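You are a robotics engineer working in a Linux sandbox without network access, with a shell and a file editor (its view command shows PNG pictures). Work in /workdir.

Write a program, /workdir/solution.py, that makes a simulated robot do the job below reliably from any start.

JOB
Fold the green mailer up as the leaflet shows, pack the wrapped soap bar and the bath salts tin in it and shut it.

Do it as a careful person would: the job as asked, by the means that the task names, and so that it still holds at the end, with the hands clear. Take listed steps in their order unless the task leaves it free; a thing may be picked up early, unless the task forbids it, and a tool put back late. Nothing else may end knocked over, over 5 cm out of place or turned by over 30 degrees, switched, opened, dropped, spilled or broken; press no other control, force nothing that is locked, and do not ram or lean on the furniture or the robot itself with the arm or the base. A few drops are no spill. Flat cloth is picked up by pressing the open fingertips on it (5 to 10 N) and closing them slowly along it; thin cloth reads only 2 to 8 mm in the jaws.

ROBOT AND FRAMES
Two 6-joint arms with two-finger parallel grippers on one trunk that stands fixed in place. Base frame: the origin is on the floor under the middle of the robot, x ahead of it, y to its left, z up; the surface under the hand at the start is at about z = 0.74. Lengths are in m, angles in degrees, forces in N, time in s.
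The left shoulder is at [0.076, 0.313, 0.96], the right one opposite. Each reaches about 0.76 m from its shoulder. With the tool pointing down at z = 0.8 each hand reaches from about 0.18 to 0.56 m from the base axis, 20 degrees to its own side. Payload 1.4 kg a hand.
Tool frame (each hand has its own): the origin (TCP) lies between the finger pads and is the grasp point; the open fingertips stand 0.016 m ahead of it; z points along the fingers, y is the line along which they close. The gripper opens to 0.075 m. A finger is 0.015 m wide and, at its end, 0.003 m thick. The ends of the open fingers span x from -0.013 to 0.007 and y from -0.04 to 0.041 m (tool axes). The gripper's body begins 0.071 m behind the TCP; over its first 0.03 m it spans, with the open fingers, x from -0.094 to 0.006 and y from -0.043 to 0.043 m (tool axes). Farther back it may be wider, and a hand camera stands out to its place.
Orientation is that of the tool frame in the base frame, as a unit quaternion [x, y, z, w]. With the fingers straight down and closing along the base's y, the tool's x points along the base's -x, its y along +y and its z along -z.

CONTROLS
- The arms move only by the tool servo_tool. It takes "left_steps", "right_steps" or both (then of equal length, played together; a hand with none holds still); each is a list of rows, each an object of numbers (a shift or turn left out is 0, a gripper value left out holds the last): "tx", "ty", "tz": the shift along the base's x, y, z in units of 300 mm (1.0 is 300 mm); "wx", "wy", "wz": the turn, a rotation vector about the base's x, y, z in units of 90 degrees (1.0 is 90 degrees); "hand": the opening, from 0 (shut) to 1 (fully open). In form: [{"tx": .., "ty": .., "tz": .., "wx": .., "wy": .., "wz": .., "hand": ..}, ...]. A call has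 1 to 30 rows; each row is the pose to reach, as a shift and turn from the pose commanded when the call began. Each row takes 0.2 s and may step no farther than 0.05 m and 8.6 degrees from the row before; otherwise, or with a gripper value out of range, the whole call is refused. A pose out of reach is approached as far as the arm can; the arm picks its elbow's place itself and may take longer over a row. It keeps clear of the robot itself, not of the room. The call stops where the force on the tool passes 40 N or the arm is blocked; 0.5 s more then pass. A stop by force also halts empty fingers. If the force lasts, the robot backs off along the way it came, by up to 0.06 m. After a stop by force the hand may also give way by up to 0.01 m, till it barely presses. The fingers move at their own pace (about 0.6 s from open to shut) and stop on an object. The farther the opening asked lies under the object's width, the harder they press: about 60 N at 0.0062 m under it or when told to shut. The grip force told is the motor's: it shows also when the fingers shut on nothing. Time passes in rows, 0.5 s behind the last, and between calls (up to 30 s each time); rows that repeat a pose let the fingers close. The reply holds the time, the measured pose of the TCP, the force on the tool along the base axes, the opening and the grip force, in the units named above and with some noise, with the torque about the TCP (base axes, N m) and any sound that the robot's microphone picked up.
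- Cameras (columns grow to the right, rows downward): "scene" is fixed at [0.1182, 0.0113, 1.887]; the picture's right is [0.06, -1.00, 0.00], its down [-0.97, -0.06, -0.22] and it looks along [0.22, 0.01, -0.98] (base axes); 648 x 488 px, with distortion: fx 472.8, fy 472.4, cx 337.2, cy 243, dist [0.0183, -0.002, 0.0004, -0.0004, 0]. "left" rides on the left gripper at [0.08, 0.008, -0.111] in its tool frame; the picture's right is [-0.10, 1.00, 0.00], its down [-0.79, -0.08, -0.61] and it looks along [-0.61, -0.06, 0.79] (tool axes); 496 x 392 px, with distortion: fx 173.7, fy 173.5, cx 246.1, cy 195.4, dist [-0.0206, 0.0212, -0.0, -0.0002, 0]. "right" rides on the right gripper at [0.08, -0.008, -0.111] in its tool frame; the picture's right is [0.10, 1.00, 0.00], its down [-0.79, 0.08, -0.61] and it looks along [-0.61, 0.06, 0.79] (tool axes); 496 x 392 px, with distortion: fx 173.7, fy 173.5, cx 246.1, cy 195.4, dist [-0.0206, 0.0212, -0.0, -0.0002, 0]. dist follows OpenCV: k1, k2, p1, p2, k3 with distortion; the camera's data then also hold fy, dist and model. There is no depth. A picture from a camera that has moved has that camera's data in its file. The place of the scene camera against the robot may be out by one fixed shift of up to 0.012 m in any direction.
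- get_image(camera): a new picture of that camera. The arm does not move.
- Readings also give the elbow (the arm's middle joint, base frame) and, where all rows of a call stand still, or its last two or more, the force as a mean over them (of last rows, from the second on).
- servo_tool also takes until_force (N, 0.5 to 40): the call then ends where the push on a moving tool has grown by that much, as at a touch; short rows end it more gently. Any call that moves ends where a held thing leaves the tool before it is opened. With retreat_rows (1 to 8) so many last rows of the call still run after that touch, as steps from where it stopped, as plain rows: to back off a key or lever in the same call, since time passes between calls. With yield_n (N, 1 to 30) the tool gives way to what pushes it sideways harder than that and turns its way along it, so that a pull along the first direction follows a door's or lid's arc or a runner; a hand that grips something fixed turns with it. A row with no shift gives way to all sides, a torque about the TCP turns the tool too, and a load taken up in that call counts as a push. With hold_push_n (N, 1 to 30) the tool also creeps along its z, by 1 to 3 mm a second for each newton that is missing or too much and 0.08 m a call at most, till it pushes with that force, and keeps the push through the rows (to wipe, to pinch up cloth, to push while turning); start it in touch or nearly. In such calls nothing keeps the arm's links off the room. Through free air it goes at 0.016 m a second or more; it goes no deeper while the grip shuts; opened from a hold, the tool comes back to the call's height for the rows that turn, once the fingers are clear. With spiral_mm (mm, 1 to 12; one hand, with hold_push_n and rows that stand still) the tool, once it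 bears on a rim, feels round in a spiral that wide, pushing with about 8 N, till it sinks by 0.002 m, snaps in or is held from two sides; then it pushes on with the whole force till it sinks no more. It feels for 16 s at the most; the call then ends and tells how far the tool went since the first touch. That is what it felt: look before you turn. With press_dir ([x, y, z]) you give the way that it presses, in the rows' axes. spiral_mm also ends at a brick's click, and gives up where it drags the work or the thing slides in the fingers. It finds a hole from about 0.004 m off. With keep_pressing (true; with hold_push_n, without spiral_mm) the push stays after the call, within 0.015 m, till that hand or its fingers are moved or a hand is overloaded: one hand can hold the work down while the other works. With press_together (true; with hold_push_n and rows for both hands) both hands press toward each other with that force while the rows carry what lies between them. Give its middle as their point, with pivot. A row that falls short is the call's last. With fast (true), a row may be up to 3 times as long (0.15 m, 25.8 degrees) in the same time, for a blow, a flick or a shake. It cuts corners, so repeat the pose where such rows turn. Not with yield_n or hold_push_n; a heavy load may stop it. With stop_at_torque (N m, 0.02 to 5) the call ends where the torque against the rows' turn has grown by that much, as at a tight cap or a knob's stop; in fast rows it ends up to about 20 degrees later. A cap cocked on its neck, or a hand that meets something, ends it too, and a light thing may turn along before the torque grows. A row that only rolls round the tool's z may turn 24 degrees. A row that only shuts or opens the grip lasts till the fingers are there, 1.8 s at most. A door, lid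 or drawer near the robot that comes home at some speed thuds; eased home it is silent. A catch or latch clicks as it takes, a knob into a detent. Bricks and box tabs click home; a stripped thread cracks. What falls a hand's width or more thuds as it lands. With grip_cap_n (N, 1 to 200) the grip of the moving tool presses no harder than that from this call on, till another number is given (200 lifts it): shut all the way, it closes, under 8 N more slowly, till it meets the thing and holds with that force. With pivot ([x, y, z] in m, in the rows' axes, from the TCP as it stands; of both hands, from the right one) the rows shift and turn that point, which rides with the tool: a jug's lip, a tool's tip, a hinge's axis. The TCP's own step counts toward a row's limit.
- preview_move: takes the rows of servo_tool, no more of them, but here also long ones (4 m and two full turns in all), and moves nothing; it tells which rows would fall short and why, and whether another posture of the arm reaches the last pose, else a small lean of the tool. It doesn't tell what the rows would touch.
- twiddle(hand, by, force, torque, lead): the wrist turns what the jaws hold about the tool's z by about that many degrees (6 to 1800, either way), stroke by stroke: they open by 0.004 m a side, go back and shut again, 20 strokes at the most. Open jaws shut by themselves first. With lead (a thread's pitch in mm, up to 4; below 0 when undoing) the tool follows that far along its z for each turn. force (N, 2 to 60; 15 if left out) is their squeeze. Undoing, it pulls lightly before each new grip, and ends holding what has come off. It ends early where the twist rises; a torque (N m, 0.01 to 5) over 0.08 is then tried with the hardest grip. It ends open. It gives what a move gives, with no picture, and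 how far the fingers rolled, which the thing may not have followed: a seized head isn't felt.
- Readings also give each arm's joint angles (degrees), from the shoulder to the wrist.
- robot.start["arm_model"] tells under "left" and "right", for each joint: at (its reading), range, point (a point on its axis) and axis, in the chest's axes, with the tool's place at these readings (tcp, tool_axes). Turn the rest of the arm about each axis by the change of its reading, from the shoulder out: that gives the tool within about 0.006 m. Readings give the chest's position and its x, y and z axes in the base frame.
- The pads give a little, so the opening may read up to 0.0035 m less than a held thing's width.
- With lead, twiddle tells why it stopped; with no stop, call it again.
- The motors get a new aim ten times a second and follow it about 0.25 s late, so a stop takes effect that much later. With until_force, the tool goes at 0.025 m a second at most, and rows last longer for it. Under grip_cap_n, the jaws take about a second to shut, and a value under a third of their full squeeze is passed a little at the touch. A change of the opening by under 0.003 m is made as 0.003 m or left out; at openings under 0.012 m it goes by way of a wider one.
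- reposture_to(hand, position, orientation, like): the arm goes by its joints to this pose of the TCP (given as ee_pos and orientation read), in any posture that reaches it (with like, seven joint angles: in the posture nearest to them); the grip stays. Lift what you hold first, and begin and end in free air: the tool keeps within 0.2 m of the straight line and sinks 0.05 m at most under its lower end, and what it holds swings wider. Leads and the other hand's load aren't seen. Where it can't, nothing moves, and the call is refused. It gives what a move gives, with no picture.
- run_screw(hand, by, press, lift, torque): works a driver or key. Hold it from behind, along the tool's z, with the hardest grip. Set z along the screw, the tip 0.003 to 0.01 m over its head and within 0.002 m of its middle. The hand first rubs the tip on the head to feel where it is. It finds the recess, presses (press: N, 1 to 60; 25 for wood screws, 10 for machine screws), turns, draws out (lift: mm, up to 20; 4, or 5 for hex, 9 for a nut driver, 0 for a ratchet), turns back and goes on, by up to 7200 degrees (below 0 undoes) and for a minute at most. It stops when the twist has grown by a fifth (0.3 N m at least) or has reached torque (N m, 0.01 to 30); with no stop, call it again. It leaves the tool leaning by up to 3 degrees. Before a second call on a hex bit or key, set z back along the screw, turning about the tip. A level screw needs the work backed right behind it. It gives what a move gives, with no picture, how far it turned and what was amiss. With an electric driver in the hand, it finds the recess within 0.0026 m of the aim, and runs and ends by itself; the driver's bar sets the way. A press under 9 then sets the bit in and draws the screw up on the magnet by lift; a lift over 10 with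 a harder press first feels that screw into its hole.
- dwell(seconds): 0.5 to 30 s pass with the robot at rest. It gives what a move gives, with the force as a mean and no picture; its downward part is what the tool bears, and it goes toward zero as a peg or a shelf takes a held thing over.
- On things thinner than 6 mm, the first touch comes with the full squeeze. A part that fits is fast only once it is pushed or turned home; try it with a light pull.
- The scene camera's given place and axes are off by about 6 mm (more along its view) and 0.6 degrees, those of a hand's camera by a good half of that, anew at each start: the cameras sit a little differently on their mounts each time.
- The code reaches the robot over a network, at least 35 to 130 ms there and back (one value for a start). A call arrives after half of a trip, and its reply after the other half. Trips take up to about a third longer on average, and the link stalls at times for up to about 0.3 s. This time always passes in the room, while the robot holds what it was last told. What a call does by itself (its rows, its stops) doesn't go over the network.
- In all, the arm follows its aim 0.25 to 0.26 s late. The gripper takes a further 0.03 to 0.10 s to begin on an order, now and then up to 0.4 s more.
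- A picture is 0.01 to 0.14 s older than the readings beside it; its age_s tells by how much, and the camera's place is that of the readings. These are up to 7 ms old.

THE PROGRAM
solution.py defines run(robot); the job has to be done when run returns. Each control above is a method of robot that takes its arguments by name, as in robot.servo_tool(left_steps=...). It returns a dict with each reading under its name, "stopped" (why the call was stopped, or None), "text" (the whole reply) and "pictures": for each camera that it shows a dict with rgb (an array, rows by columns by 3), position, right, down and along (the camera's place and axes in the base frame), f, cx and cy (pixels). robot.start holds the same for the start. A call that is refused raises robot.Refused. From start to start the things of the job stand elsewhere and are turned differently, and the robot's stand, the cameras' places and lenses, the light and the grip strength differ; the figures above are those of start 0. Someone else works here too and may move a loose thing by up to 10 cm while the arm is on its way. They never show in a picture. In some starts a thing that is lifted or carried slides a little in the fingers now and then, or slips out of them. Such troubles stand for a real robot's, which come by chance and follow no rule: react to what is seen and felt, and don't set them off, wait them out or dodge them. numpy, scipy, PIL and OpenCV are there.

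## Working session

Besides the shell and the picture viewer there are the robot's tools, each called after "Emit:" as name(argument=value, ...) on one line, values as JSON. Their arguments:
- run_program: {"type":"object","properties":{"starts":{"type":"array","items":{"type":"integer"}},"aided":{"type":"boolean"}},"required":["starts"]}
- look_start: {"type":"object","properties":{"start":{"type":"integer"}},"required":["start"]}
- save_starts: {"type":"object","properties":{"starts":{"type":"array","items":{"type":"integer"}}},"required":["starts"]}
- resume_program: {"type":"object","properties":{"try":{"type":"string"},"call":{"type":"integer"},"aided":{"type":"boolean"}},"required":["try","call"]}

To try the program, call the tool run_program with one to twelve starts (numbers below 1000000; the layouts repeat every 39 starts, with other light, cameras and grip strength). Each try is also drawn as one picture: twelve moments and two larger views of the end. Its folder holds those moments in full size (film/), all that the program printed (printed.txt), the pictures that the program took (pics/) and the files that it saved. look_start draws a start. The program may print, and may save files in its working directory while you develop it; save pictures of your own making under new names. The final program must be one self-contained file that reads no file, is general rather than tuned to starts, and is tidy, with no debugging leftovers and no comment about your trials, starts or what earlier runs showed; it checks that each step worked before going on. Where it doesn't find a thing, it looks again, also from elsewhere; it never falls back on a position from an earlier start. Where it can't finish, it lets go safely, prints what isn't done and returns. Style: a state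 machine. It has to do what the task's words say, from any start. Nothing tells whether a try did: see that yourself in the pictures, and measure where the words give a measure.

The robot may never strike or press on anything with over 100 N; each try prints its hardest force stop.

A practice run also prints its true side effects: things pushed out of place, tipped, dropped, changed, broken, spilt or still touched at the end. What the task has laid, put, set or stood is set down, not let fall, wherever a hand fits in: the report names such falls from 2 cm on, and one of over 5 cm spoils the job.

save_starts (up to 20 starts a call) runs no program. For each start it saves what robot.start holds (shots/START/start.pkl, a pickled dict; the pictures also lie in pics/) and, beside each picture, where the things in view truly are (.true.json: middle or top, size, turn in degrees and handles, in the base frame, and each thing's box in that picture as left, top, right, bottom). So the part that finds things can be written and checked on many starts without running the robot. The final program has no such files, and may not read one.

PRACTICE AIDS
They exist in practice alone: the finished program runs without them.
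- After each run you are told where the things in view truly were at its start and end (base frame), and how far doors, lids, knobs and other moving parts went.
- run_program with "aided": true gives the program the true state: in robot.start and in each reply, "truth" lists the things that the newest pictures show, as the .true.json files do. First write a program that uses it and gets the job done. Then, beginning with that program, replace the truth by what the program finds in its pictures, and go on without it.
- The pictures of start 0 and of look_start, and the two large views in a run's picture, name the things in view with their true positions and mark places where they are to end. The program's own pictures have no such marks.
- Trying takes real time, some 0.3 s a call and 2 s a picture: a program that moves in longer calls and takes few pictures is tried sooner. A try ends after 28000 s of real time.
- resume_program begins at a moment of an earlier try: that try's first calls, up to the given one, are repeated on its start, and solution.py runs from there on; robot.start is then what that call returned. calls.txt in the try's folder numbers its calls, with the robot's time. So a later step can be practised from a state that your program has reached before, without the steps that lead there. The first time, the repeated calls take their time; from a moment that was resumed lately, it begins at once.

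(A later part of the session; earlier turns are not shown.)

```bash
cd /workdir && cat src/h_fold.py src/i_walls.py
```

```text
    # ------------------------------------------------------------ hand poses about the mailer

    def axes(self, s, lean):
        """The axes of the hand on side s, for lean = (outward, toward the robot, twist).

        Upright and untwisted, the fingers close across the mailer's width and the camera is toward the robot;
        twisted by 90 degrees, the camera is on the hand's own side.
        """
        return self.box.pose.R @ rx(lean[1]) @ ry(s * lean[0]) @ rz(s * lean[2]) @ aim(-UP, (0, -1, 0))

    def key(self, s, x, y, z, lean, grip=0.0, **more):
        """A key at a place given in mm in the mailer's axes, with x counted toward the hand's own side."""
        return Key(self.box.at(s * x, y, z), self.axes(s, lean), grip, **more)

    def go(self, s, keys, **more):
        self.rig.move(**{HAND[s]: keys}, **more)

    def missed(self, s):
        """How far the hand is from its last key."""
        return np.linalg.norm(self.rig.tip(HAND[s]).t - self.rig.keys[HAND[s]].pose.t)

    def gripping(self, s, least, most):
        return least < self.rig.width(HAND[s]) < most

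    def ready(self, s, grip=0.0):
        """Beside the mailer, with a good view of it."""
        keys = (self.key(s, 190, y, 110, (18, front, 10), grip) for y, front in ((-30, 5), (-70, 15), (-110, 25)))
        return next((key for key in keys if self.slack(s, key) > 2), self.park_key(HAND[s], grip))

    @staticmethod
    def backed(key, by):
        """The key drawn back along the fingers."""
        return Key(key.pose(vec(0, 0, -by)), key.pose.R, key.grip)

    @staticmethod
    def raised(key, by):
        return Key(key.pose.t + by * UP, key.pose.R, key.grip)

    def opened(self, s, grip):
        """The hand's last key, with this opening and no push."""
        pose = self.rig.keys[HAND[s]].pose
        return Key(pose.t, pose.R, grip, wait=2)

    def let_up(self, s):
        """The keys that take the pressing fingers off without dragging what they press on."""
        pose = self.rig.tip(HAND[s])
        return [Key(pose.t, pose.R, push=self.rig.keys[HAND[s]].push * UP / 3), Key(pose.t + 0.015 * UP, pose.R)]

    def pin(self, s, wall):
        """Holds the base down with the shut fingers of this hand, out of the way of the wall that is to be folded."""
        self.unpin()
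        x, y, lean, force = PINS[wall]
        over = self.key(s, max(x, 10) + 5, min(y, 0) - 12, 100, lean)
        self.pinned = (s, wall, over)
        self.go(s, [over, self.key(s, x, y, 40, lean), self.key(s, x, y, 12, lean),
                    self.key(s, x, y, 3, lean, speed=0.04), self.key(s, x, y, 1, lean, push=-force * UP, wait=1)],
                squeeze=40)
        self.check_place()

    def on_front(self, s, angle, grip, **more):
        """The key at which a hand has the front wall between its fingers."""
        return Key(self.box.folded(front=angle).at(s * 52, -98, 0, 'front'), self.axes(s, (33, 90 - angle, 90)), grip, **more)

    def take_front(self, s):
        rest = self.box.angles['front']
        astride = self.on_front(s, rest, 0.036, speed=0.06)
        self.go(s, [self.backed(astride, 0.07), astride])
        self.go(s, self.on_front(s, rest, 0.0, wait=5), squeeze=40)
        self.check_board(s, 'front wall')

    def check_board(self, s, name):
        if not self.gripping(s, 0.0005, 0.004):
            raise Moved(f'the {name} is not in the fingers')

    def steady(self, s):
        """Holds the front wall upright with this hand, and presses it on the table."""
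        if not self.pinned or self.pinned[:2] != (s, None) or self.missed(s) > 0.011:
            self.unpin()
            self.take_front(s)
            self.pinned = (s, None, self.backed(self.on_front(s, 88, 0.036), 0.07))
            self.go(s, self.on_front(s, 91, 0.0, push=-4 * UP, speed=0.04), settle=0)
            self.hold_front(s, 91)
            self.box = self.box.folded(front=90.0)
            self.check_place()

    def hold_front(self, s, angle):
        self.go(s, self.on_front(s, angle, 0.0, push=-15 * UP, speed=0.04, wait=1))

    def unpin(self):
        """Takes the hand that holds the mailer down away."""
        if self.pinned:
            (s, _, over), self.pinned = self.pinned, None
            eased, lifted = self.let_up(s)
            if over.grip:
                lifted = Key(eased.pose.t + 0.002 * UP, eased.pose.R, wait=1)
                self.go(s, [eased, lifted, Key(lifted.pose.t, lifted.pose.R, over.grip, wait=3), over, self.ready(s)])
            else:
                self.go(s, [eased, lifted, over, self.ready(s)])

    def check_hold(self, s, before):
        """Tells by the hand that steadies the mailer whether it has slid."""
        if np.linalg.norm((self.rig.tip(HAND[s]).t - before.t)[:2]) > 0.0045:
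            raise Moved('the mailer has slid')

    def check_place(self):
        before = self.box.pose
        self.see()
        if gap(before, self.box.pose) > 0.012:
            raise Moved('the mailer had been moved')

    # ------------------------------------------------------------ folding

    def tip_up(self, s, panel, x, y, end, roll=0.0):
        """Bends the edge at (x, y) up off the table, by rocking the hand inward by this angle.

        The open hand stands astride the panel.  Its inner fingertip holds the blank down beyond the crease, while
        the outer one squeezes the edge and takes it along by friction.
        """
        self.unpin()
        press, share, squeeze, inward = EDGE_HOLDS[self.attempt % len(EDGE_HOLDS)]
        _, (crease_x, crease_y), (along_x, along_y), _ = PANELS[panel]
        lever = abs((s * x - crease_x) * along_y - (y - crease_y) * along_x) / 1000
        inset = OPENING - 0.008 - lever

        def key(angle, grip=OPENING, inner=0.0, outer=0.0, up=0.0, speed=0.03, wait=0, along=0.0):
            out = self.box.way(along_y * -1, along_x)
            rocked = turn(np.cross(out, UP), angle)
            span = OPENING if grip == OPENING else inset * cos(angle) + np.sqrt(lever ** 2 - (inset * sin(angle)) ** 2)
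            half = rocked @ out * span / 2
            foot = self.box.at(s * x, y, up + 0.2) - (lever + inset) * out + rocked @ UP * 0.0065 * sin(roll)
            return Key(foot + half, rocked @ self.axes(s, (0, roll, 90 * abs(along_x))), grip,
                       -(inner + outer) * UP - along * out, wait, speed, torque=np.cross(half, (inner - outer) * UP))

        self.go(s, key(-2, up=55, speed=None))
        self.check_place()
        self.go(s, [key(-2, up=10, speed=0.1), key(-2, up=1), key(-2, OPENING, press / 3, share),
                    key(-2, OPENING, press, share, wait=1)])
        self.go(s, key(-2, 0.03, press, share, wait=4), squeeze=squeeze)
        self.go(s, [key(a, 0.03, press, speed=0.06, along=np.interp(a, (0, 10), (0, inward))) for a in steps(-2, end, 5)])
        self.peek(s, 'tipped')
        self.go(s, [key(end, OPENING, press / 2, wait=2), key(end), key(end / 2, up=45, speed=0.1)], squeeze=40)
        self.go(s, [key(0, up=90, speed=None), self.ready(s)])

    def on_face(self, s, panel, plan, angle, rest, gap=0.0, speed=0.06):
        """The key at which the shut fingers hold a panel at this angle by its outer face.

        plan gives, for some angles, the hand's lean and the point of the panel that the fingertips bear on.
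        """
        bent = self.box.folded(**{panel: angle})
        *lean, x, y = between(plan, angle)
        _, crease, axis, outline = PANELS[panel]
        lever = abs(np.cross((*axis, 0), mm(s * x, y, 0) - mm(*crease, 0))[2])
        sprung = np.clip(angle - rest, 0, YIELD + (1 - SET) * (angle - YIELD)) if angle > 0 else 0
        force = CREASE * CREASE_LENGTH[panel] * np.radians(sprung) / lever
        R = self.axes(s, lean)
        gap += bent.pierced(panel, Pose(bent.at(s * x, y, 0, panel), R)(FINGERS))
        return Key(bent.at(s * x, y, -gap, panel), R, 0.0, force * bent.way(0, 0, 1, panel), speed=speed)

    def press_over(self, s, panel, plan, start, end, hold):
        """With the fingers behind a panel: folds it from start to end, holds it, and lets it spring back gently."""
        rest, sprung_to = self.box.angles[panel], SET * (end - YIELD) - 10
        self.go(s, [self.on_face(s, panel, plan, a, rest) for a in steps(start, end, 8)])
        self.rig.trim(HAND[s], self.box.folded(**{panel: end}).way(0, 0, 1, panel)[None])
        self.peek(s, f'pressed {panel} {end}')
        self.rig.wait(hold)
        back = [self.on_face(s, panel, plan, a, sprung_to + 22, speed=0.09) for a in steps(end, sprung_to, 10)]
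        self.go(s, [*back, self.backed(back[-1], 0.07), self.ready(s)])

    def fold(self, s, panel, plan, end, hold):
        """Reaches behind a panel that stands off the table and folds it to this angle."""
        rest = self.box.angles[panel]
        behind = self.on_face(s, panel, plan, rest - 6, rest, gap=8)
        start = self.raised(behind, 0.07) if behind.pose.R[2, 2] < -0.7 else self.backed(behind, 0.045)
        self.go(s, [start, behind], settle=0)
        self.press_over(s, panel, plan, rest - 6, end, hold)


    # ------------------------------------------------------------ the front and back walls

    def lift_front(self):
        self.tip_up(LEFT, 'front', 45, -117.6, 37)

    def lift_wing(self):
        self.tip_up(LEFT, 'wingL', 135.5, 182, 47, roll=17)

    def on_wing(self, s, back, lid, wing, grip=0.0, out=0.0, force=0.0, pull=0.0, **more):
        """The key at which a hand has the lid's wing between its fingers, out mm short of their full depth."""
        name, slant = 'wing' + LETTER[s], -14
        box = self.box.folded(back=back, lid=lid, **{name: wing})
        R = aim(box.way(-s * cos(slant), sin(slant), 0, name), box.way(0, -1, 0, name))
        return Key(box.at(s * 99, 180, 0, name) - R[:, 2] * out / 1000, R, grip, box.way(0, pull, force, 'back'), **more)

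    def take_lid(self, out):
        """Pins the base down and takes the lid by its left wing.  A lid that lies low is lifted as the fingers close."""
        self.pin(RIGHT, 'back')
        back, lid, rest = (self.box.angles[name] for name in ('back', 'lid', 'wingL'))
        steep, wing = max(lid, 22 - back), max(rest, np.interp(back + lid, (10, 40), (36, 10)))
        start = self.on_wing(LEFT, back, steep, wing, 0.032, 75)
        beside = self.box.at(-135.5, 179, 0, 'wingL') + self.box.way(-0.022, 0, 0.005, 'lid')

        def nearing(share, grip, **more):
            place = self.on_wing(LEFT, back, lid + share * (steep - lid), rest + share * (wing - rest), out=out).pose.t
            return Key(place, start.pose.R, grip, **more)

        self.go(LEFT, [start, Key(beside, start.pose.R, speed=0.06), nearing(0.15, 0.03, speed=0.04)])
        self.peek(LEFT, 'astride')
        self.go(LEFT, [nearing(share, grip, speed=0.02, wait=wait)
                       for share, grip, wait in ((0.3, 0.016, 2), (0.6, 0.007, 0), (1, 0.0, 5))], squeeze=60)
        self.peek(LEFT, 'gripped')
        self.check_board(LEFT, 'wing')

    def raise_lid(self, out=20, end=76):
        """Bends the back wall's crease a first time, so that the lid stands off the table and gives a full hold."""
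        self.take_lid(out)
        first, rest = max(self.box.angles['back'], 0) + 8, SET * (end - YIELD)

        def key(back, force=0.0, grip=0.0, out=out, **more):
            return self.on_wing(LEFT, back, np.interp(back, (8, 24), (14, 0)), 30, grip, out, force, force and 2.5, **more)

        self.go(LEFT, [key(a, a / 35) for a in steps(first, end, 8)], speed=0.08)
        self.peek(LEFT, 'raised')
        self.go(LEFT, [key(a) for a in steps(end, rest, 10)], speed=0.08)
        self.go(LEFT, [key(rest, grip=0.032, wait=3), key(rest, grip=0.032, out=75), self.ready(LEFT)])

    def fold_back_wall(self):
        """Folds the back wall over by the lid's wing, the lid staying upright."""
        self.take_lid(0)

        def key(*angles, **more):
            return self.on_wing(LEFT, *angles, **more)

        self.go(LEFT, [key(a, lid, wing, force=force, pull=pull) for a in steps(self.box.angles['back'] + 8, 162, 8)
                       for lid, wing, force, pull in [between(BACK_WALL_PLAN, a)]], speed=0.08)
        self.rig.trim('left', self.box.folded(back=162).way(0, 0, 1, 'back')[None], most=0.02)
        self.peek(LEFT, 'back over')
        self.rig.wait(12)
        self.go(LEFT, [key(a, np.interp(a, (88, 162), (-24, -70)), 10, force=np.interp(a, (88, 162), (0, 2)))
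                       for a in steps(150, 88, 10)], speed=0.08)
        self.go(LEFT, [key(88, -24, 10, 0.04, wait=3), key(88, -24, 15, 0.04, 55),
                       self.key(LEFT, 220, 60, 150, (50, 0, 20)), self.ready(LEFT)])

    def fold_front_wall(self):
        """Pushes the raised front wall up by its edge, then over by its face."""
        self.pin(RIGHT, 'front')
        box, rest = self.box, self.box.angles['front']

        def key(angle, gap, push=0.0, down=0.0, lift=0.0, speed=0.04):
            edge = box.folded(front=angle).at(-40, -117.6, 0, 'front')
            return Key(edge + box.way(0, -gap / 1000) + (lift - 0.008) * UP,
                       self.axes(LEFT, between(FRONT_PLAN, angle)[:3]), 0.0,
                       push * box.way(0, 1, 0.5 * (angle > rest)) - down * UP, speed=speed)

        self.go(LEFT, [key(rest, 10, lift=0.07, speed=None), key(rest, 10, lift=0.02, speed=0.08), key(rest, 10),
                       key(rest, 10, 0, 1), key(rest, 2, 3, 1), key(rest, 2, 3)])
        self.go(LEFT, [key(a, 2, np.interp(a, (40, 60), (3, 2.5))) for a in steps(rest, 60, 5)])
        self.peek(LEFT, '60')
        self.press_over(LEFT, 'front', FRONT_PLAN, 70, 150, 10)

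    def touch_up(self, s):
        """Pushes the back wall upright where it leans outward."""
        rest = self.box.angles['back']
        behind = self.on_face(s, 'back', BACK_PLAN, rest - 4, rest, gap=7)
        start = self.backed(behind, 0.05)
        self.go(s, [start, behind, *[self.on_face(s, 'back', BACK_PLAN, a, rest - 12) for a in (rest, 97)]])
        self.rig.trim(HAND[s], self.box.way(0, 1)[None], most=0.006)
        self.peek(s, 'touch up')
        self.go(s, [behind, start, self.ready(s)])
        self.box = self.box.folded(back=86.0)
        self.check_place()

    # ------------------------------------------------------------ the side walls

    def fold_ear(self, s, wall):
        self.steady(-s)
        self.fold(s, ear_name(s, wall), FRONT_EAR_PLAN if wall == 'front' else BACK_EAR_PLAN, 156, 5)

    def lift_flap(self, s):
        self.tip_up(s, 'inner' + LETTER[s], 217, -37, 38)

    def on_flap(self, s, outer, top, inner, reach, side, force, opening=0.0, off=3.5, **more):
        """The key at which a finger bears on a side flap, reach mm beyond its last crease, with these creases' angles.

        It is the inner finger, or the outer one if the opening is given below zero.
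        """
        letter = LETTER[s]
        box = self.box.folded(**{'outer' + letter: outer, 'top' + letter: top, 'inner' + letter: inner})
        R = self.axes(s, (side, 12, 0))
        out = R[:, 1] * np.sign(R[:, 1] @ box.way(s, 0))
        way = unit(box.way(0, 0, 1, 'top' + letter) + box.way(0, 0, 1, 'inner' + letter))
        return Key(box.at(s * (157.6 + reach), -8, -off, 'inner' + letter) + out * opening / 2000, R,
                   abs(opening) / 1000, force * way, **more)

    def roll_side(self, s):
        """Stands the outer wall up and rolls the inner wall in over the ears, till the tabs click."""
        self.steady(-s)
        if self.box.angles['back'] < 83:
            self.touch_up(s)
        wall = [name + LETTER[s] for name in ('outer', 'top', 'inner')]
        outer, top, inner = (self.box.angles[name] for name in wall)
        if top + inner < 70:
            astride = self.raise_flap(s, outer)
        elif outer < 80:
            astride = self.raise_half_rolled(s, outer)
        else:
            self.go(s, self.key(s, 82, -8, 90, (0, 8, 0), 0.036))
            astride = True
        if astride:
            self.go(s, self.key(s, 80, -8, 12, (0, 8, 0), 0.028), speed=0.05)
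            self.peek(s, 'rolled')
        clicked = astride and self.seat_tabs(s)
        free = self.opened(s, 0.028)
        self.go(s, [free, self.backed(free, 0.075), self.ready(s)], speed=0.1, squeeze=40)
        if clicked:
            ears = [ear_name(s, 'front'), ear_name(s, 'back')]
            self.lock(*wall, *ears, *(() if self.loose & {ear_name(-s, 'front')} else ('front', 'back')))

    def raise_flap(self, s, rest):
        """Gets behind a side flap, stands it up and bends its narrow top over.  Tells whether the hand kept hold."""
        rise = [self.on_flap(s, outer, 10, *row) for outer, row in FLAP_PLAN.items() if outer > rest - 8]
        held = self.rig.tip(HAND[-s])
        if rest < 12:
            self.go(s, [self.key(s, 245, -20, 60, (30, 10, 0)), self.key(s, 236, -8, 14, (54, 10, 0)),
                        *[self.key(s, x, -8, z, (54, 10, 0), speed=0.05) for x, z in ((230, 4), (200, 3), (170, 4))]])
        else:
            behind = self.on_flap(s, rest - 8, 0, 0, 5, 54, 0, off=6)
            self.go(s, [self.backed(behind, 0.07), behind])
        self.go(s, rise, speed=0.06)
        self.rig.trim(HAND[s], UP[None], most=0.006)
        self.peek(s, 'outer up')
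        self.check_hold(-s, held)
        self.go(s, [self.on_flap(s, 90, top, inner, 5, side, force, 28, 0.6, wait=2)
                    for top, inner, side, force in TOP_ARC], speed=0.04)
        self.peek(s, 'arc')
        for force in (16, 19, 22):
            if self.rig.tip(HAND[s]).t[2] > self.rig.keys[HAND[s]].pose.t[2] - 0.005:
                self.go(s, self.on_flap(s, 90, 100, 45, 6, 14, force, 28, 0.6, wait=2), speed=0.04)
                self.peek(s, f'harder {force}')
        if self.missed(s) > 0.028:
            return False
        self.go(s, [self.on_flap(s, 90, 90, 58, 22, 6, 4, 28, 1), self.on_flap(s, 90, 90, 68, 32, 2, 2.5, 28, 1)], speed=0.04)
        return True

    def raise_half_rolled(self, s, rest):
        """Pushes a wall that has sprung back upright with the outer finger, the other one over the inner wall."""
        def key(angle, force, reach=-19, lean=32, off=1):
            return self.on_flap(s, angle, 0, 0, reach, min(70, 90 - angle + lean), force, -36, off)

        behind = key(rest - 6, 0, off=5)
        self.go(s, [self.backed(behind, 0.06), behind])
        self.go(s, [key(a, 1.5) for a in steps(rest, 91, 10)], speed=0.06)
        self.peek(s, 'outer up')
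        self.go(s, [key(90, 1.5, -24, 12), key(90, 0, -36, 3, 2)], speed=0.04)
        return self.missed(s) < 0.025

    def seat_tabs(self, s):
        """Astride the rolled wall: pinches the tabs over their slots and drags them down.  Tells whether they clicked."""
        def key(z, grip=0.0, **more):
            return self.key(s, 88, -8, z, (0, 8, 0), grip, **more)

        clicks = self.rig.clicks
        self.go(s, key(10, wait=7), speed=0.03, squeeze=22)
        self.peek(s, 'pinched')
        if not self.gripping(s, 0.004, 0.02):
            return False
        for front, height, squeeze, force in TAB_PULLS:
            self.hold_front(-s, front)
            self.go(s, [self.opened(s, 0.016), key(height, 0.016)], speed=0.05)
            self.go(s, key(height, wait=7), squeeze=squeeze)
            self.go(s, [key(height - 2, push=-force * UP, wait=2), key(height - 2)], speed=0.01)
            self.peek(s, 'dragged')
            if self.rig.clicks > clicks:
                break
        self.hold_front(-s, 91)
        return self.rig.clicks > clicks

    def lock(self, *creases):
        """Notes that these creases are held square from now on."""
        self.box = self.box.folded(**dict.fromkeys(creases, 90.0))
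        self.loose -= set(creases)

    def locked(self, crease):
        return self.box.angles[crease] == 90 and crease not in self.loose
```

```bash
cd /workdir && cat src/j_lid.py src/k_move.py
```

```text
    # ------------------------------------------------------------ the lid's flaps

    def on_tuck(self, lid, tuck, grip, out=0.0, askew=0.0, **more):
        """The key at which the left hand has the tuck flap's left end between its fingers."""
        box, slant = self.box.folded(lid=lid, tuck=tuck), 15
        R = box.panels['tuck'].R @ ry(askew) @ aim((cos(slant), -sin(slant), 0), (0, -1, 0))
        return Key(box.at(-58, 249, 0, 'tuck') - R[:, 2] * out / 1000, R, grip, **more)

    def fold_tuck(self, end=112):
        """Takes the tuck flap by its end and rolls it over."""
        self.steady(RIGHT)
        lid, tuck, key = self.box.angles['lid'], self.box.angles['tuck'], self.on_tuck
        self.go(LEFT, [key(lid + 12, tuck - 12, 0.06, 90, 22), key(lid + 4, tuck, 0.06, 45, 18),
                       key(lid + 4, tuck, 0.06, 0, 8, speed=0.06), key(lid + 5, tuck, 0.03)])
        self.go(LEFT, key(lid + 5, tuck, 0.0, wait=5), squeeze=40)
        self.peek(LEFT, 'tuck gripped')
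        self.check_board(LEFT, 'tuck flap')
        self.go(LEFT, [key(np.interp(a, (60, end), (lid + 5, 66 - end)), a, 0.0) for a in steps(tuck, end, 10)],
                speed=0.08)
        self.peek(LEFT, 'tuck over')
        self.rig.wait(2)
        rest = SET * (end - YIELD)
        self.go(LEFT, [key(np.interp(a, (rest, end), (lid, 66 - end)), a, 0.0) for a in steps(end, rest, 10)], speed=0.08)
        self.go(LEFT, [key(lid, rest, 0.03, wait=2, speed=0.08), key(lid, rest, 0.03, 45, speed=0.08),
                       key(lid + 8, rest, 0.03, 80, 15), self.ready(LEFT)])

    def bend_wing(self, s, end=82):
        """Takes a wing by its edge and rolls it round, which puts no load on the lid's own crease."""
        self.steady(-s)
        back, lid, wing = (self.box.angles[name] for name in ('back', 'lid', 'wing' + LETTER[s]))
        first, rest = max(wing, 20), SET * (end - YIELD)

        def key(wing, grip=0.0, out=12, **more):
            return self.on_wing(s, back, lid, wing, grip, out, **more)

        self.go(s, [key(first, 0.06, 70), key(first, 0.06, speed=0.06), key(first, 0.02, wait=2)])
        self.go(s, key(first, wait=5), squeeze=40)
        self.check_board(s, 'wing')
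        self.go(s, [key(a) for a in steps(first, end, 10)], speed=0.08)
        self.peek(s, 'wing bent')
        self.go(s, [*[key(a) for a in steps(end, rest, 10)], key(rest, 0.036, wait=3), key(rest, 0.036, 75)], speed=0.08)
        self.go(s, self.ready(s))

    def at_wing(self, s, out, front, opening, **more):
        """The key at which the foremost fingertip stands this far (mm) out from the wing's crease and before the lid."""
        box, slant = self.box, 5
        R = box.panels['lid'].R @ ry(-s * 15) @ aim((-s * cos(slant), -sin(slant), 0), (0, -1, 0))
        across = R[:, 1] * np.sign(R[:, 1] @ box.way(0, 0, 1, 'lid'))
        return Key(box.at(s * (82.6 + out), 173, front, 'lid') - across * opening / 2000, R, opening / 1000, **more)

    def fold_wing(self, s, gap=21, hold=6):
        """Sweeps a wing round with one finger, the other passing behind the lid, and pinches it over."""
        self.steady(-s)
        rest = self.box.angles['wing' + LETTER[s]]

        def key(*a, **more):
            return self.at_wing(s, *a, **more)

        def swept(angle):
            radius = np.interp(angle, (55, 100), (35, 42))
            return key(radius * cos(angle) + 1, radius * sin(angle) + np.interp(angle, (40, 55, 75, 100), (0, 5, 3, 0)),
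                       np.interp(angle, (30, 75), (10, 56)))

        behind = 35 * sin(rest) - 12
        self.go(s, [key(110, behind + 40, 10), key(85, behind, 10), key(38, behind, 10, speed=0.08)])
        self.go(s, [swept(a) for a in steps(rest, 70, 15)], speed=0.06)
        self.peek(s, 'half')
        self.go(s, [swept(a) for a in steps(70, 105, 15)], speed=0.06)
        self.peek(s, 'swept')
        self.go(s, [key(-24, 32, 48), key(-31, 22, 34)], speed=0.05, squeeze=20)
        self.peek(s, 'under')
        self.go(s, key(-36, gap - 10, gap, wait=2), speed=0.04)
        self.peek(s, 'pinched')
        self.rig.wait(hold)
        self.go(s, [key(-30, 24, 36), key(-12, 38, 50), key(12, 40, 50), key(70, 50, 50)], speed=0.08)
        self.go(s, self.ready(s))

    # ------------------------------------------------------------ shutting

    def on_lid(self, lid, force, gap=0.0, reach=95, drag=0.0, **more):
        """The key at which the left hand's shut fingers hold the lid at this angle by its outer face."""
        box, R = self.box.folded(lid=lid), self.axes(LEFT, (42, np.interp(lid, (-35, 0), (12, 0)), 0))
        gap += box.pierced('lid', Pose(box.at(28, 118 + reach, 0, 'lid'), R)(FINGERS))
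        return Key(box.at(28, 118 + reach, -gap, 'lid'), R, 0.0, force * box.way(0, -drag, 1, 'lid'), **more)

    def crease_lid(self):
        """Swings the lid down, its wings going inside, while the other hand keeps the mailer from sliding."""
        self.unpin()
        lid, stop = self.box.angles['lid'], self.key(RIGHT, 38, -65, 17, (54, 28, 120), push=self.box.way(0, 0.6), speed=0.06)

        def swing(first, last):
            return [self.on_lid(a, np.interp(a, (lid, 10), (0, 1)), 0, np.interp(a, (0, 85), (98, 75)), np.interp(a, (0, 25), (0, 1)))
                    for a in steps(first, last, 10)]

        behind = self.on_lid(lid, 0, 12)
        self.rig.move(left=[self.key(LEFT, 160, 100, 200, (42, 10, 0)),
                            Key(behind.pose.t + self.box.way(-0.06, 0.01, 0.05), behind.pose.R), behind],
                      right=[self.backed(stop, 0.11), self.backed(stop, 0.03)])
        self.go(RIGHT, stop)
        self.peek(-1, 'behind')
        self.go(LEFT, swing(lid, 52), speed=0.06)
        self.peek(-1, '52')
        self.go(RIGHT, [self.backed(stop, 0.11), self.ready(RIGHT)])
        self.peek(-1, 'alone')
        self.go(LEFT, swing(52, 74), speed=0.06)
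        self.peek(-1, '74')
        self.rig.wait(3)
        back = [self.on_lid(a, 0.5, 0, 75) for a in (60, 45, 30, 22)]
        self.go(LEFT, [*back, self.raised(back[-1], 0.05), self.ready(LEFT)], speed=0.08)

    def astride(self, lid, tuck, force, down=0.0, gap=0.0, **more):
        """The key at which the right hand has one fingertip on the tuck flap and the other on or over the lid."""
        box, opening, lean = self.box.folded(lid=lid, tuck=tuck), 0.046, between(ASTRIDE, lid)
        across = box.way(0, cos(lean[1]), sin(lean[1]))
        reach = ((opening - 0.003) * -across @ box.way(0, 0, 1, 'lid')) / sin(tuck)
        tip = box.at(0, 227.3 + (38 if tuck < 95 else min(42, 1000 * reach)), -1 - gap, 'tuck')
        return Key(tip + across * opening / 2, self.axes(RIGHT, lean), opening,
                   force * box.way(0, 0, 1, 'tuck') - down * UP, **more)

    def over_lid(self, lid, force, opening=0.072, **more):
        """The key at which the rear finger of the open right hand holds the lid down."""
        box, lean = self.box.folded(lid=lid), between(ASTRIDE, lid)
        across = box.way(0, cos(lean[1]), sin(lean[1]))
        return Key(box.at(0, 184, -2, 'lid') - across * opening / 2, self.axes(RIGHT, lean), opening,
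                   force * box.way(0, 0, 1, 'lid'), **more)

    def tuck_in(self):
        """Bends the tuck flap in and takes the lid down till the flap has entered behind the front wall."""
        lid, tuck = self.box.angles['lid'], self.box.angles['tuck']
        start = self.astride(lid, tuck, 0, gap=12)
        self.go(RIGHT, [self.backed(start, 0.05), start])
        self.peek(1, 'at tuck')
        self.go(RIGHT, [self.astride(lid, tuck + 15, 0.8), self.astride(min(lid, 44), 90, 1.6), self.astride(44, 114, 2.2)],
                speed=0.04)
        self.peek(1, 'bent')
        self.go(RIGHT, [self.astride(56, 115, 2.1, 1), self.astride(64, 112, 2, 2), self.astride(70, 109, 2, 3)], speed=0.04)
        self.peek(1, 'entered')
        if self.rig.tip('right').t[2] > self.rig.keys['right'].pose.t[2]:
            self.rig.trim('right', UP[None])
        self.go(RIGHT, [self.over_lid(73, 4, 0.054, wait=1), self.over_lid(75, 3, 0.062, wait=1), self.over_lid(78, 3, wait=1)],
                speed=0.04)
        self.peek(1, 'opened')

    def shut(self):
        """With the left hand as a stop behind the mailer, the right one tucks the flap in and presses the lid home."""
        self.unpin()
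        lean, clear = (48, -8, 90), self.key(RIGHT, 150, -70, 160, between(ASTRIDE, 0), 0.046)
        self.go(LEFT, [self.key(LEFT, 140, 110, 100, lean), self.key(LEFT, -45, 112, 40, lean), self.key(LEFT, -55, 108, 8, lean),
                       self.key(LEFT, -55, 85, 4, lean, speed=0.04), self.key(LEFT, -55, 85, 2, lean, push=-6 * UP)])
        self.go(RIGHT, clear)
        if self.box.angles['lid'] < 70:
            self.tuck_in()
        else:
            over = self.over_lid(self.box.angles['lid'] - 10, 0)
            self.go(RIGHT, [self.raised(over, 0.06), over])
        self.go(RIGHT, [self.over_lid(90, 3), self.over_lid(91, 6)], speed=0.04)
        self.peek(1, 'down')
        self.rig.wait(6)
        eased, lifted = self.let_up(RIGHT)
        self.go(RIGHT, [eased, lifted, self.raised(lifted, 0.11), clear, self.ready(RIGHT)], speed=0.1)
        self.go(LEFT, [*self.let_up(LEFT), self.key(LEFT, -40, 110, 40, lean), self.key(LEFT, 60, 105, 150, lean), self.ready(LEFT)])

    def is_shut(self):
        return self.box.angles['lid'] >= 87 and min(self.box.angles[flap] for flap in ('tuck', 'wingL', 'wingR')) > 70

    # ------------------------------------------------------------ sliding the mailer

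    def stop_toward(self, goal):
        """Where to slide the mailer next, on a way to the goal that keeps it off what stands at the back."""
        now, rim = self.box.pose, self.box.pose.inverse()(self.box.rim()[0][::3])

        def cost(a, b):
            step = b.minus(a)
            nearness = [max(0, 0.02 - self.table.clearance(a.nudged(step * k)(rim))) for k in np.linspace(0.1, 1, 10)]
            return 0.01 + gap(a, b) * (1 + 200 * sum(nearness))

        stops = [Pose(a.t + vec(dx, dy, 0), b.R) for a in (now, goal) for b in (now, goal)
                 for dx in (0, -0.03, -0.06) for dy in (0, 0.05) if a.t[0] + dx > max(0.29, self.table.near + 0.05)]
        stop = min((s for s in stops if gap(now, s) > 0.025), key=lambda s: cost(now, s) + cost(s, goal), default=goal)
        step = (stop if cost(now, stop) + cost(stop, goal) < cost(now, goal) else goal).minus(now)
        return now.nudged(step / max(1, np.linalg.norm(step[:3]) / 0.12, abs(step[5]) / np.radians(30)))

    def drag(self, goal, force=7.0):
        """Slides the blank to this pose with a fingertip of each hand pressed on it; tells whether there was a hold."""
        box, step = self.box, goal.minus(self.box.pose)
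        low = max(map(abs, box.angles.values())) < 40
        spots = [spot for spot in DRAG_SPOTS
                 if sum(abs(box.angles[name]) for name in lineage(NAMES[panel_at(mm(*spot))])[:-1]) < 7]
        poses = [box.pose.nudged(step * k) for k in np.linspace(0, 1, 4)]
        options = {s: [] for s in HAND}
        for s, spot in itertools.product(HAND, spots if low else DRAG_SPOTS[:4]):
            track = np.array([pose(mm(*spot, 2)) for pose in poses])
            for R in [hand_axes(s * 40, out) for out in (4, 20, -12)] if low else \
                    [self.axes(s, lean) for lean in ((20, 0, 20), (24, 0, 60), (24, 25, 45))]:
                push = force * (0.3 * unit(track[-1] - track[0]) - UP)
                slack = self.slack(s, *[Key(point, R, push=push) for point in track])
                options[s].append((min(12, slack), track, R, push))
        pairs = [(min(a[0], b[0]) + 15 * min((a[1] - b[1])[:, 1].min(), 0.34), a, b)
                 for a in options[LEFT] for b in options[RIGHT]
                 if (a[1] - b[1])[:, 1].min() > 0.22 and min(a[0], b[0]) > 3]
        if not pairs:
            return False
        holds = {name: option[1:] for name, option in zip(SIDES, max(pairs, key=lambda pair: pair[0])[1:])}
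        self.rig.move(squeeze=40, **{name: [Key(track[0] + 0.07 * UP, R, 0.0), Key(track[0] + 0.014 * UP, R, speed=0.1),
                                            Key(track[0], R, speed=0.025), Key(track[0], R, push=-force * UP, wait=1)]
                                     for name, (track, R, _) in holds.items()})
        for name in SIDES: rep(self, name, 'down')
        self.rig.move(speed=0.07, **{name: [Key(point + self.rig.tip(name).t - track[0] + 0.001 * UP, R, push=push) for point in track]
                                     for name, (track, R, push) in holds.items()})
        for name in SIDES:
            rep(self, name, 'dragged')
            self.rig.trim(name, np.eye(3)[:2], 0.004, 0.03)
        for name in SIDES: rep(self, name, 'trimmed')
        self.rig.move(**{name: [*self.let_up(s), self.raised(self.rig.here(name), 0.09)] for s, name in HAND.items()})
        self.see(goal)
        return True

    def tow(self, goal):
        """Slides the half-made mailer to this pose by its front wall."""
        box, s = self.box, LEFT if self.box.pose.t[1] > -0.02 else RIGHT
        hold, step = self.on_front(s, box.angles['front'], 0.0).pose, goal.minus(box.pose)
        held = [box.pose.nudged(step * k) @ box.pose.inverse() @ hold for k in np.linspace(0, 1, 4)]
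        self.take_front(s)
        self.go(s, [*[Key(pose.t + 0.003 * UP, pose.R) for pose in held], Key(held[-1].t, held[-1].R)], speed=0.06)
        self.rig.trim(HAND[s], np.eye(3)[:2], 0.003)
        free = Key(held[-1].t, held[-1].R, 0.036, wait=3)
        self.box = Mailer(goal, box.angles)
        self.go(s, [free, self.backed(free, 0.07), self.ready(s)])
        self.see(goal)

    def bring(self, goal, slack):
        """Slides the mailer, stroke by stroke, till it is near the goal and has about as much slack as there."""
        self.unpin()
        enough = min(slack(goal), AMPLE) - 3
        for _ in range(12):
            left = gap(self.box.pose, goal)
            if left < 0.007 or left < 0.02 and slack(self.box.pose) > enough:
                break
            stop = self.stop_toward(goal)
            if self.box.angles['front'] > 65:
                self.tow(stop)
            elif not any(self.drag(self.box.pose.nudged(stop.minus(self.box.pose) * k)) for k in (1, 0.5, 0.25)):
                raise Trouble('there is no hold to slide the blank by')
        if gap(self.box.pose, goal) > 0.03:
            raise Trouble('the mailer does not slide to its place')
        self.rig.move(**{name: self.ready(s) for s, name in HAND.items()})
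        self.see()

    # ------------------------------------------------------------ the soap and the tin

    def best_heading(self, s, point, headings, tilt):
        """Of these headings of the hand at a point on the table: the best one's slack, and that heading."""
        def slack(yaw):
            return self.slack(s, *[Key(point + z * UP, hand_axes(yaw, tilt)) for z in (0.005, 0.07)])
        return max(((min(slack(yaw), 14), yaw) for yaw in headings), key=lambda pair: pair[0])

    def grasp_for(self, thing, tilt):
        """The slack and the heading of the best grasp of a thing with the fingers tilted so."""
        s, point = thing.side, thing.pose.t
        outward = heading(point - self.rig.arms[HAND[s]].points[0])
        if thing.round:
            return self.best_heading(s, point, [outward + s * a for a in (0, 25, -25, 50, 75, 100)], tilt)
        along = wrap(2 * (heading(thing.pose.R[:, 0]) - outward)) / 2
        return self.best_heading(s, point, [outward + along, outward + along - np.copysign(180, along)], tilt)

    def search(self, thing):
        """Finds a thing anew, looking from one place after another."""
        name, side = HAND[thing.side], -thing.side
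        views = [self.rig.look(camera) for camera in ('scene', *SIDES)]
        for x, y, z, yaw in LOOKOUTS:
            if thing.find(views):
                return
            self.rig.move(**{name: Key((x, side * y, z), hand_axes(side * yaw, 10), OPENING)})
            views = [self.rig.look(name), self.rig.look('scene')]
        if not thing.find(views):
            raise Trouble(f'the {thing.name} is nowhere to be seen')

    def hover(self, thing, R):
        """Looks at a thing from close by; tells whether it still lies about where it lay."""
        s = thing.side
        over = thing.pose.t + np.interp(-R[2, 2], (0.75, 0.9), (0.16, 0.085)) * UP - 0.02 * R[:, 2]
        back = unit((self.rig.arms[HAND[s]].points[0] - over) * (1, 1, 0))
        keys = [Key(over + back * d, R, OPENING) for d in np.arange(0, 0.17, 0.02)]
        self.go(s, next((key for key in keys if self.slack(s, key) > 3), keys[-1]), speed=0.2, settle=2)
        score, pose = thing.fit([self.rig.look(HAND[s])], thing.pose.t, 0.024, 0.06)
        note('hover', thing.name, round(score, 2), pose.minus(thing.pose))
        same = score > 0.3 and abs(pose.R[:, 0] @ thing.pose.R[:, 0]) > cos(20)
        if score > 0.3:
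            thing.pose = pose
        else:
            self.search(thing)
        return same

    def pick(self, thing, yaw, tilt):
        """Takes hold of a thing, and gives the heading that the hand then has."""
        s, before = thing.side, thing.pose
        if not self.hover(thing, hand_axes(yaw, tilt)) or self.holds(thing):
            raise Moved(f'the {thing.name} had been moved')
        yaw += wrap(2 * np.degrees(thing.pose.minus(before)[5])) / 2
        hold = Key(thing.pose.t + 0.0055 * UP, hand_axes(yaw, tilt), OPENING, speed=0.05)
        self.go(s, [self.raised(hold, 0.05), self.raised(hold, 0.028), hold])
        self.go(s, Key(hold.pose.t, hold.pose.R, 0.0, wait=7), squeeze=20)
        self.check_grip(thing)
        return yaw

    def check_grip(self, thing):
        if abs(self.rig.width(HAND[thing.side]) - thing.width + 0.001) > 0.004:
            self.lost.add(thing.name)
            raise Moved(f'the {thing.name} is not in the fingers')

    def set_down(self, thing, point, R):
        """Lowers the held thing till it stands, and lets go of it."""
        s, foot, opening = thing.side, point + 0.0055 * UP, thing.width + 0.008
        self.go(s, [Key(foot + 0.01 * UP, R, speed=0.08), Key(foot, R, push=-2 * UP, speed=0.03, wait=1)])
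        self.check_grip(thing)
        self.go(s, [Key(foot, R, opening, wait=3), Key(foot + 0.09 * UP, R, opening, speed=0.08)])
        thing.pose = Pose(vec(*point[:2], TABLE), rz(0 if thing.round else heading(R[:, 1]) - 90))

    def draw_near(self, thing, toward):
        """Slides a thing that is too far to grasp with the shut fingertips on its top."""
        s = thing.side
        outward = heading(thing.pose.t - self.rig.arms[HAND[s]].points[0])
        for tilt in (44, 52, 60):
            R = hand_axes(outward, tilt) @ rz(-s * 90)
            if self.slack(s, *[Key(thing.pose.t + z * UP, R) for z in (0.02, 0.07)]) > 10:
                break
        if not self.hover(thing, hand_axes(outward, 42)):
            raise Moved(f'the {thing.name} had been moved')
        top, shift = thing.pose.t + (thing.HEIGHT + 0.003) * UP, 0.13 * unit(toward - thing.pose.t)
        self.go(s, [Key(top + 0.05 * UP, R, 0.0), Key(top + 0.01 * UP, R), Key(top, R, push=-5 * UP, speed=0.03, wait=1),
                    Key(top + shift, R, push=10 * shift - 5 * UP, speed=0.06), Key(top + shift + 0.07 * UP, R)], squeeze=40)
        self.search(thing)

    def put_aside(self, thing):
        """Takes a thing to its own side of the table, where it is out of the way and easy to take."""
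        s, spot = thing.side, self.spot_for(thing)
        for tilt in (20, 35, 5, -10):
            (here, yaw), (there, end) = self.grasp_for(thing, tilt), self.best_heading(s, spot, ASIDE_HEADINGS[s], tilt)
            if min(here, there) > 7:
                break
        else:
            return self.draw_near(thing, (spot + vec(0.45, -s * 0.2, TABLE)) / 2)
        yaw = self.pick(thing, yaw, tilt)
        start = thing.pose.t
        self.go(s, [Key(start + (spot - start) * k + 0.022 * UP, hand_axes(yaw + (end - yaw) * k, tilt), speed=speed)
                    for k, speed in ((0, 0.05), (0.33, 0.12), (0.67, 0.12), (1, 0.12))])
        self.set_down(thing, spot, hand_axes(end, tilt))
        self.hover(thing, hand_axes(end, tilt))

    def spot_for(self, thing):
        s = thing.side
        spots = [vec(max(x, self.table.near + 0.06), -s * 0.47, TABLE) for x in ASIDE_DEPTHS[s]]
        return max(spots, key=lambda spot: self.best_heading(s, spot, ASIDE_HEADINGS[s], 20)[0])

    def packing_keys(self, thing):
        """The way of the hand that holds a thing, from beside the mailer to the thing's place in it."""
        x, y, turned = PACKED_AT[thing.name]
        point, R = self.box.at(x, y, CARD * 500), hand_axes(self.box.yaw + turned, 20)
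        return [Key(self.box.at(thing.side * 180, -40, 100), R), Key(self.box.at(x, -40, 95), R),
                Key(point + 0.085 * UP, R), Key(point + 0.0055 * UP, R)]

    def pack(self, thing):
        s = thing.side
        self.unpin()
        slack, yaw = self.grasp_for(thing, 20)
        if slack < 4:
            self.put_aside(thing)
            raise Moved(f'the {thing.name} lay awkwardly')
        yaw = self.pick(thing, yaw, 20)
        beside, before, over, down = self.packing_keys(thing)
        end, lifted = yaw + wrap(heading(over.pose.R[:, 1]) - 90 - yaw), thing.pose.t + 0.03 * UP
        way = [Key(lifted, hand_axes(yaw, 20), speed=0.06),
               Key((lifted + beside.pose.t) / 2, hand_axes((yaw + end) / 2, 20)), beside, before, over]
        try:
            self.go(s, way, speed=0.12)
            self.check_place()
        except Trouble:
            self.check_grip(thing)
            if gap(self.rig.keys[HAND[s]].pose, way[0].pose) > 0.05:
                self.go(s, way[::-1], speed=0.12)
            self.set_down(thing, thing.pose.t, way[0].pose.R)
            raise
        self.check_grip(thing)
        self.rig.trim(HAND[s], np.eye(3)[:2], 0.002)
        self.set_down(thing, down.pose.t - 0.0055 * UP, down.pose.R)
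        score, thing.pose = thing.fit([self.rig.look(HAND[s])], thing.pose.t, 0.024)
        note('packed', thing.name, round(score, 2), self.box.pose.inverse()(thing.pose.t))
        self.go(s, [before, beside, self.ready(s)])
        if score < 0.25:
            self.search(thing)

    def holds(self, thing):
        """Whether the thing lies in the mailer."""
        x, y, _ = np.abs(self.box.pose.inverse()(thing.outline())).max(0)
        return self.locked('front') and x < 0.09 and y < 0.06
```

```bash
cd /workdir && cat src/f_see.py; grep -n "search\|TROUBLE\|GIVE" runs/137_start*/log.txt | cut -c1-200
```

```text
# ---------------------------------------------------------------- seeing the mailer

GREEN, NOT_GREEN = 0.10, 0.07          # greenness of the board at least, and of the room at most


def outline_matches(view, mailer, reach):
    """Finds the green outline within reach pixels of where the model has it.

    Gives the rim points that were found, their places in the picture and the outward normals there.
    """
    points, ways = mailer.rim()
    uv = view.project(points)
    along = view.project(points + ways * 1e-3) - uv
    normals = along[:, ::-1] * vec(1, -1) / (np.linalg.norm(along, axis=1)[:, None] + 1e-9)
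    mask = mailer.silhouette(view).astype(np.float32)
    outer, inner = sample(mask, np.stack([uv + 3 * normals, uv - 3 * normals]))
    normals[outer > inner] *= -1
    seen = np.flatnonzero((np.abs(outer - inner) > 0.9) & view.inside(uv, 4))
    if not len(seen):
        return seen, uv[seen], normals[seen]
    uv, normals = uv[seen], normals[seen]
    s, k = np.arange(-reach - 3, reach + 3.01, 0.5), 6
    line = uv[:, None] + normals[:, None] * s[None, :, None]
    green, colour = sample(view.green, line), sample(view.colour, line)
    edge = (green[:, :-2 * k] > GREEN) & (green[:, 2 * k:] < NOT_GREEN) & \
        (colour[:, 2 * k:, 1] > 0.8 * colour[:, :-2 * k, 1])
    score = edge * (green[:, k - 2:-k - 2] - green[:, k + 2:-k + 2]) * np.exp(-0.5 * (s[k:-k] / reach) ** 2)
    best, rows = score.argmax(1), np.arange(len(seen))
    found = score[rows, best] > 0.02
    window = colour[rows[:, None], best[:, None] + np.arange(2 * k + 1)]
    step = window[:, 0] - window[:, -1]
    share = np.einsum('nkc,nc->nk', window - window[:, -1:], step) / ((step * step).sum(1)[:, None] + 1e-6)
    offset = s[best] + (np.clip(share, -0.2, 1.2).sum(1) - 0.5) * 0.5
    return seen[found], (uv + normals * offset[:, None])[found], normals[found]


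def search_blank(views):
    """The flat blank's place on the table, from its green shape, and how well that fits (1 is perfect)."""
    cell, x0, y0, size = 0.005, -0.15, -0.7, 280
    X, Y = np.meshgrid(x0 + cell * np.arange(size), y0 + cell * np.arange(size), indexing='ij')
    grid = np.stack([X, Y, np.full_like(X, TABLE)], -1)
    votes, counts = np.zeros((2, size, size), np.float32)
    for view in views:
        uv = view.project(grid)
        green, light = sample(view.green, uv), sample(view.soft[..., 1], uv)
        known = view.inside(uv) & ((green > GREEN) | (light > 0.6 * np.median(view.soft[..., 1])))
        votes += known * np.where(green > GREEN, 1.0, -0.6)
        counts += known
    evidence = (votes / np.maximum(counts, 1)).astype(np.float32)
    best, half = (-1.0,), 68
    for yaw in range(-180, 180, 4):
        shape = np.zeros((2 * half + 1,) * 2, np.float32)
        for outline in OUTLINE.values():
            cells = (outline @ rz(yaw).T)[:, 1::-1] / cell + half
            cv2.fillPoly(shape, [np.round(cells * 16).astype(np.int32)], 1, shift=4)
        pattern = 2 * shape - cv2.dilate(shape, np.ones((9, 9)))
        score = cv2.matchTemplate(evidence, pattern, cv2.TM_CCORR) / shape.sum()
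        i, j = np.unravel_index(score.argmax(), score.shape)
        best = max(best, (float(score[i, j]), x0 + (i + half) * cell, y0 + (j + half) * cell, yaw))
    return Mailer.lying(*best[1:]), best[0]


def locate_camera(view, mailer, reaches=(24, 16, 10, 5, 3, 3)):
    """Fits the view's pose to the mailer.  Gives the weight matrix of that fit, or None for a poor one."""
    prior, x = view.pose, np.zeros(6)
    for reach in reaches:
        chosen, uv, normals = outline_matches(view, mailer, reach)
        points = mailer.rim(chosen)[0]

        def misfit(x):
            return np.r_[((view.project(points, prior.nudged(x)) - uv) * normals).sum(1), x / np.repeat([0.02, 0.1], 3)]

        fit = least_squares(misfit, x, loss='cauchy', f_scale=reach / 5, x_scale=0.01, max_nfev=15)
        x = fit.x
        view.pose = prior.nudged(x)
    if (np.abs(fit.fun[:-6]) < 0.8).sum() < 90:
        view.pose = prior
        return None
    return fit.jac.T @ fit.jac


FINGER_MARK = mm(6.3, 0, 15.2)          # midway between the two places where the fingers look 3 mm thick


def fingertips(views, mount):
    """Where the middle between the open fingertips lies in the camera's axes, or None if they are not made out."""
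    step = 0.25
    Y, Z = np.meshgrid(np.arange(-60, 60, step), np.arange(36, -4, -step))
    uv = views[0].lens(mount.inverse()(np.stack([np.full_like(Y, 6.0), Y, Z], -1) / 1000))
    found = []
    for view in views:
        light, rays = sample(view.colour[..., 1], uv), []
        for side in (-1, 1):
            columns = np.abs(Y[0] - side * 39) < 17
            patch, y = light[:, columns], Y[0, columns]
            around = np.r_[patch[:120, :12].ravel(), patch[:120, -12:].ravel(), patch[:20].ravel()]
            ground, finger = np.median(around), np.percentile(patch[-50:], 15)
            dark = (ground - patch) / max(ground - finger, 1)
            dark = dark * cv2.dilate((dark > 0.5).astype(np.uint8), np.ones((21, 21)))
            widths = dark.sum(1) * step
            thin = np.flatnonzero(widths[:-10] < 3.0)
            if len(thin) and around.std() < 0.25 * (ground - finger):
                row = thin.max()
                band = dark[row:row + 8].sum(0)
                z = np.interp(3.0, widths[row:row + 2], Z[row:row + 2, 0])
                ray = mm(6, band @ y / (band.sum() + 1e-9), z) - mount.t
                rays.append(ray / ray[2])
        if len(rays) == 2:
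            found.append(mount.R.T @ (rays[0] + rays[1]) / 2 * 0.078 / (rays[1][1] - rays[0][1]))
    return np.median(found, axis=0) if len(found) > 1 else None


def calibrate(rig, blank, views):
    """Fits both arms' errors and the blank's place to hand pictures of the flat blank.  Gives the blank."""
    marks = {name: fingertips([v for v in views if v.name == name], rig.arms[name].told_mount) for name in SIDES}
    spread = np.r_[np.radians([1.2, 1.0, 1.0, 1.5, 1.5, 1.5]), [0.004] * 3, np.radians([0.5] * 3), np.radians([0.3] * 4)]
    floor = np.diag(np.r_[[0.0006] * 3, np.radians([0.15] * 3)] ** 2)
    shots = []
    for view in views:
        weight = locate_camera(view, blank)
        if weight is not None:
            whiten = np.linalg.inv(np.linalg.cholesky(np.linalg.inv(weight) * 1.5 + floor))
            shots.append((view, blank.pose.inverse() @ view.pose, whiten))
    if min(sum(view.name == name for view, _, _ in shots) for name in SIDES) < 4:
        raise Trouble('too few good pictures of the blank')

    def unpack(x):
        return blank.pose.nudged(np.r_[x[:2] * 0.03, 0, 0, 0, x[2] * 0.1]), \
            {'left': x[3:19] * spread, 'right': x[19:] * spread}

    def misfit(x):
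        pose, errors = unpack(x)
        out = [x]
        for view, relative, whiten in shots:
            camera = rig.arms[view.name].camera_pose(view.q, view.lag, errors[view.name])
            out.append(whiten @ camera.minus(pose @ relative))
        for name, mark in marks.items():
            if mark is not None:
                out.append((rig.arms[name].mount(errors[name])(mark) - FINGER_MARK) / 0.0004)
        return np.concatenate(out)

    fit = least_squares(misfit, np.zeros(35), loss='soft_l1', f_scale=2.0, max_nfev=25)
    pose, errors = unpack(fit.x)
    for name, arm in rig.arms.items():
        arm.errors = errors[name]
        arm.tip_in_camera = arm.mount(arm.errors).inverse() @ TIP
        rig.keys[name] = rig.here(name)
    for view in views:
        view.pose = rig.arms[view.name].camera_pose(view.q, view.lag)
    note('calibrated', len(shots), 'rms', np.sqrt((fit.fun[35:] ** 2).mean()), marks, fit.x)
    return Mailer(pose)


runs/137_start39/log.txt:1:search [0.32  0.06  0.741] -107.99999999989198 0.9132423400878906
runs/137_start39/log.txt:45:TROUBLE a move was stopped: stopped in row 2 (left hand): the force on the tool passed its limit at 40 N (the readings are from after the stop); the commanded pose is now t
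runs/137_start41/log.txt:1:search [0.415 0.02  0.741] -87.99999999991198 0.6460866332054138
runs/137_start41/log.txt:217:GIVE UP it did not work in several tries
runs/137_start44/log.txt:1:search [0.32  0.14  0.741] -115.99999999988401 0.513205349445343
runs/137_start44/log.txt:13:TROUBLE the tin is not in the fingers
runs/137_start44/log.txt:17:TROUBLE a move was stopped: stopped in row 5 (right hand): the force on the tool passed its limit at 40 N (the readings are from after the stop); the commanded pose is now 
runs/137_start50/log.txt:1:search [0.405 0.025 0.741] -79.99999999991999 0.8514785170555115
runs/137_start51/log.txt:1:search [ 0.4   -0.07   0.741] -127.99999999987199 0.8287311792373657
runs/137_start53/log.txt:1:search [0.29  0.115 0.741] -87.99999999991198 0.665573239326477
runs/137_start53/log.txt:75:TROUBLE the left hand cannot reach [0.533 0.213 0.836]
runs/137_start54/log.txt:1:search [ 0.36  -0.01   0.741] -111.999999999888 0.946501612663269
runs/137_start54/log.txt:96:TROUBLE the left hand cannot reach [0.545 0.176 0.836]
runs/137_start55/log.txt:1:search [0.35  0.125 0.741] -95.99999999990399 0.8256354928016663
runs/137_start56/log.txt:1:search [0.345 0.04  0.741] -55.999999999944 0.8348866105079651
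runs/137_start56/log.txt:80:TROUBLE the left hand cannot reach [0.533 0.18  0.837]
runs/137_start57/log.txt:1:search [0.4   0.065 0.741] -115.99999999988401 0.6168107390403748
```

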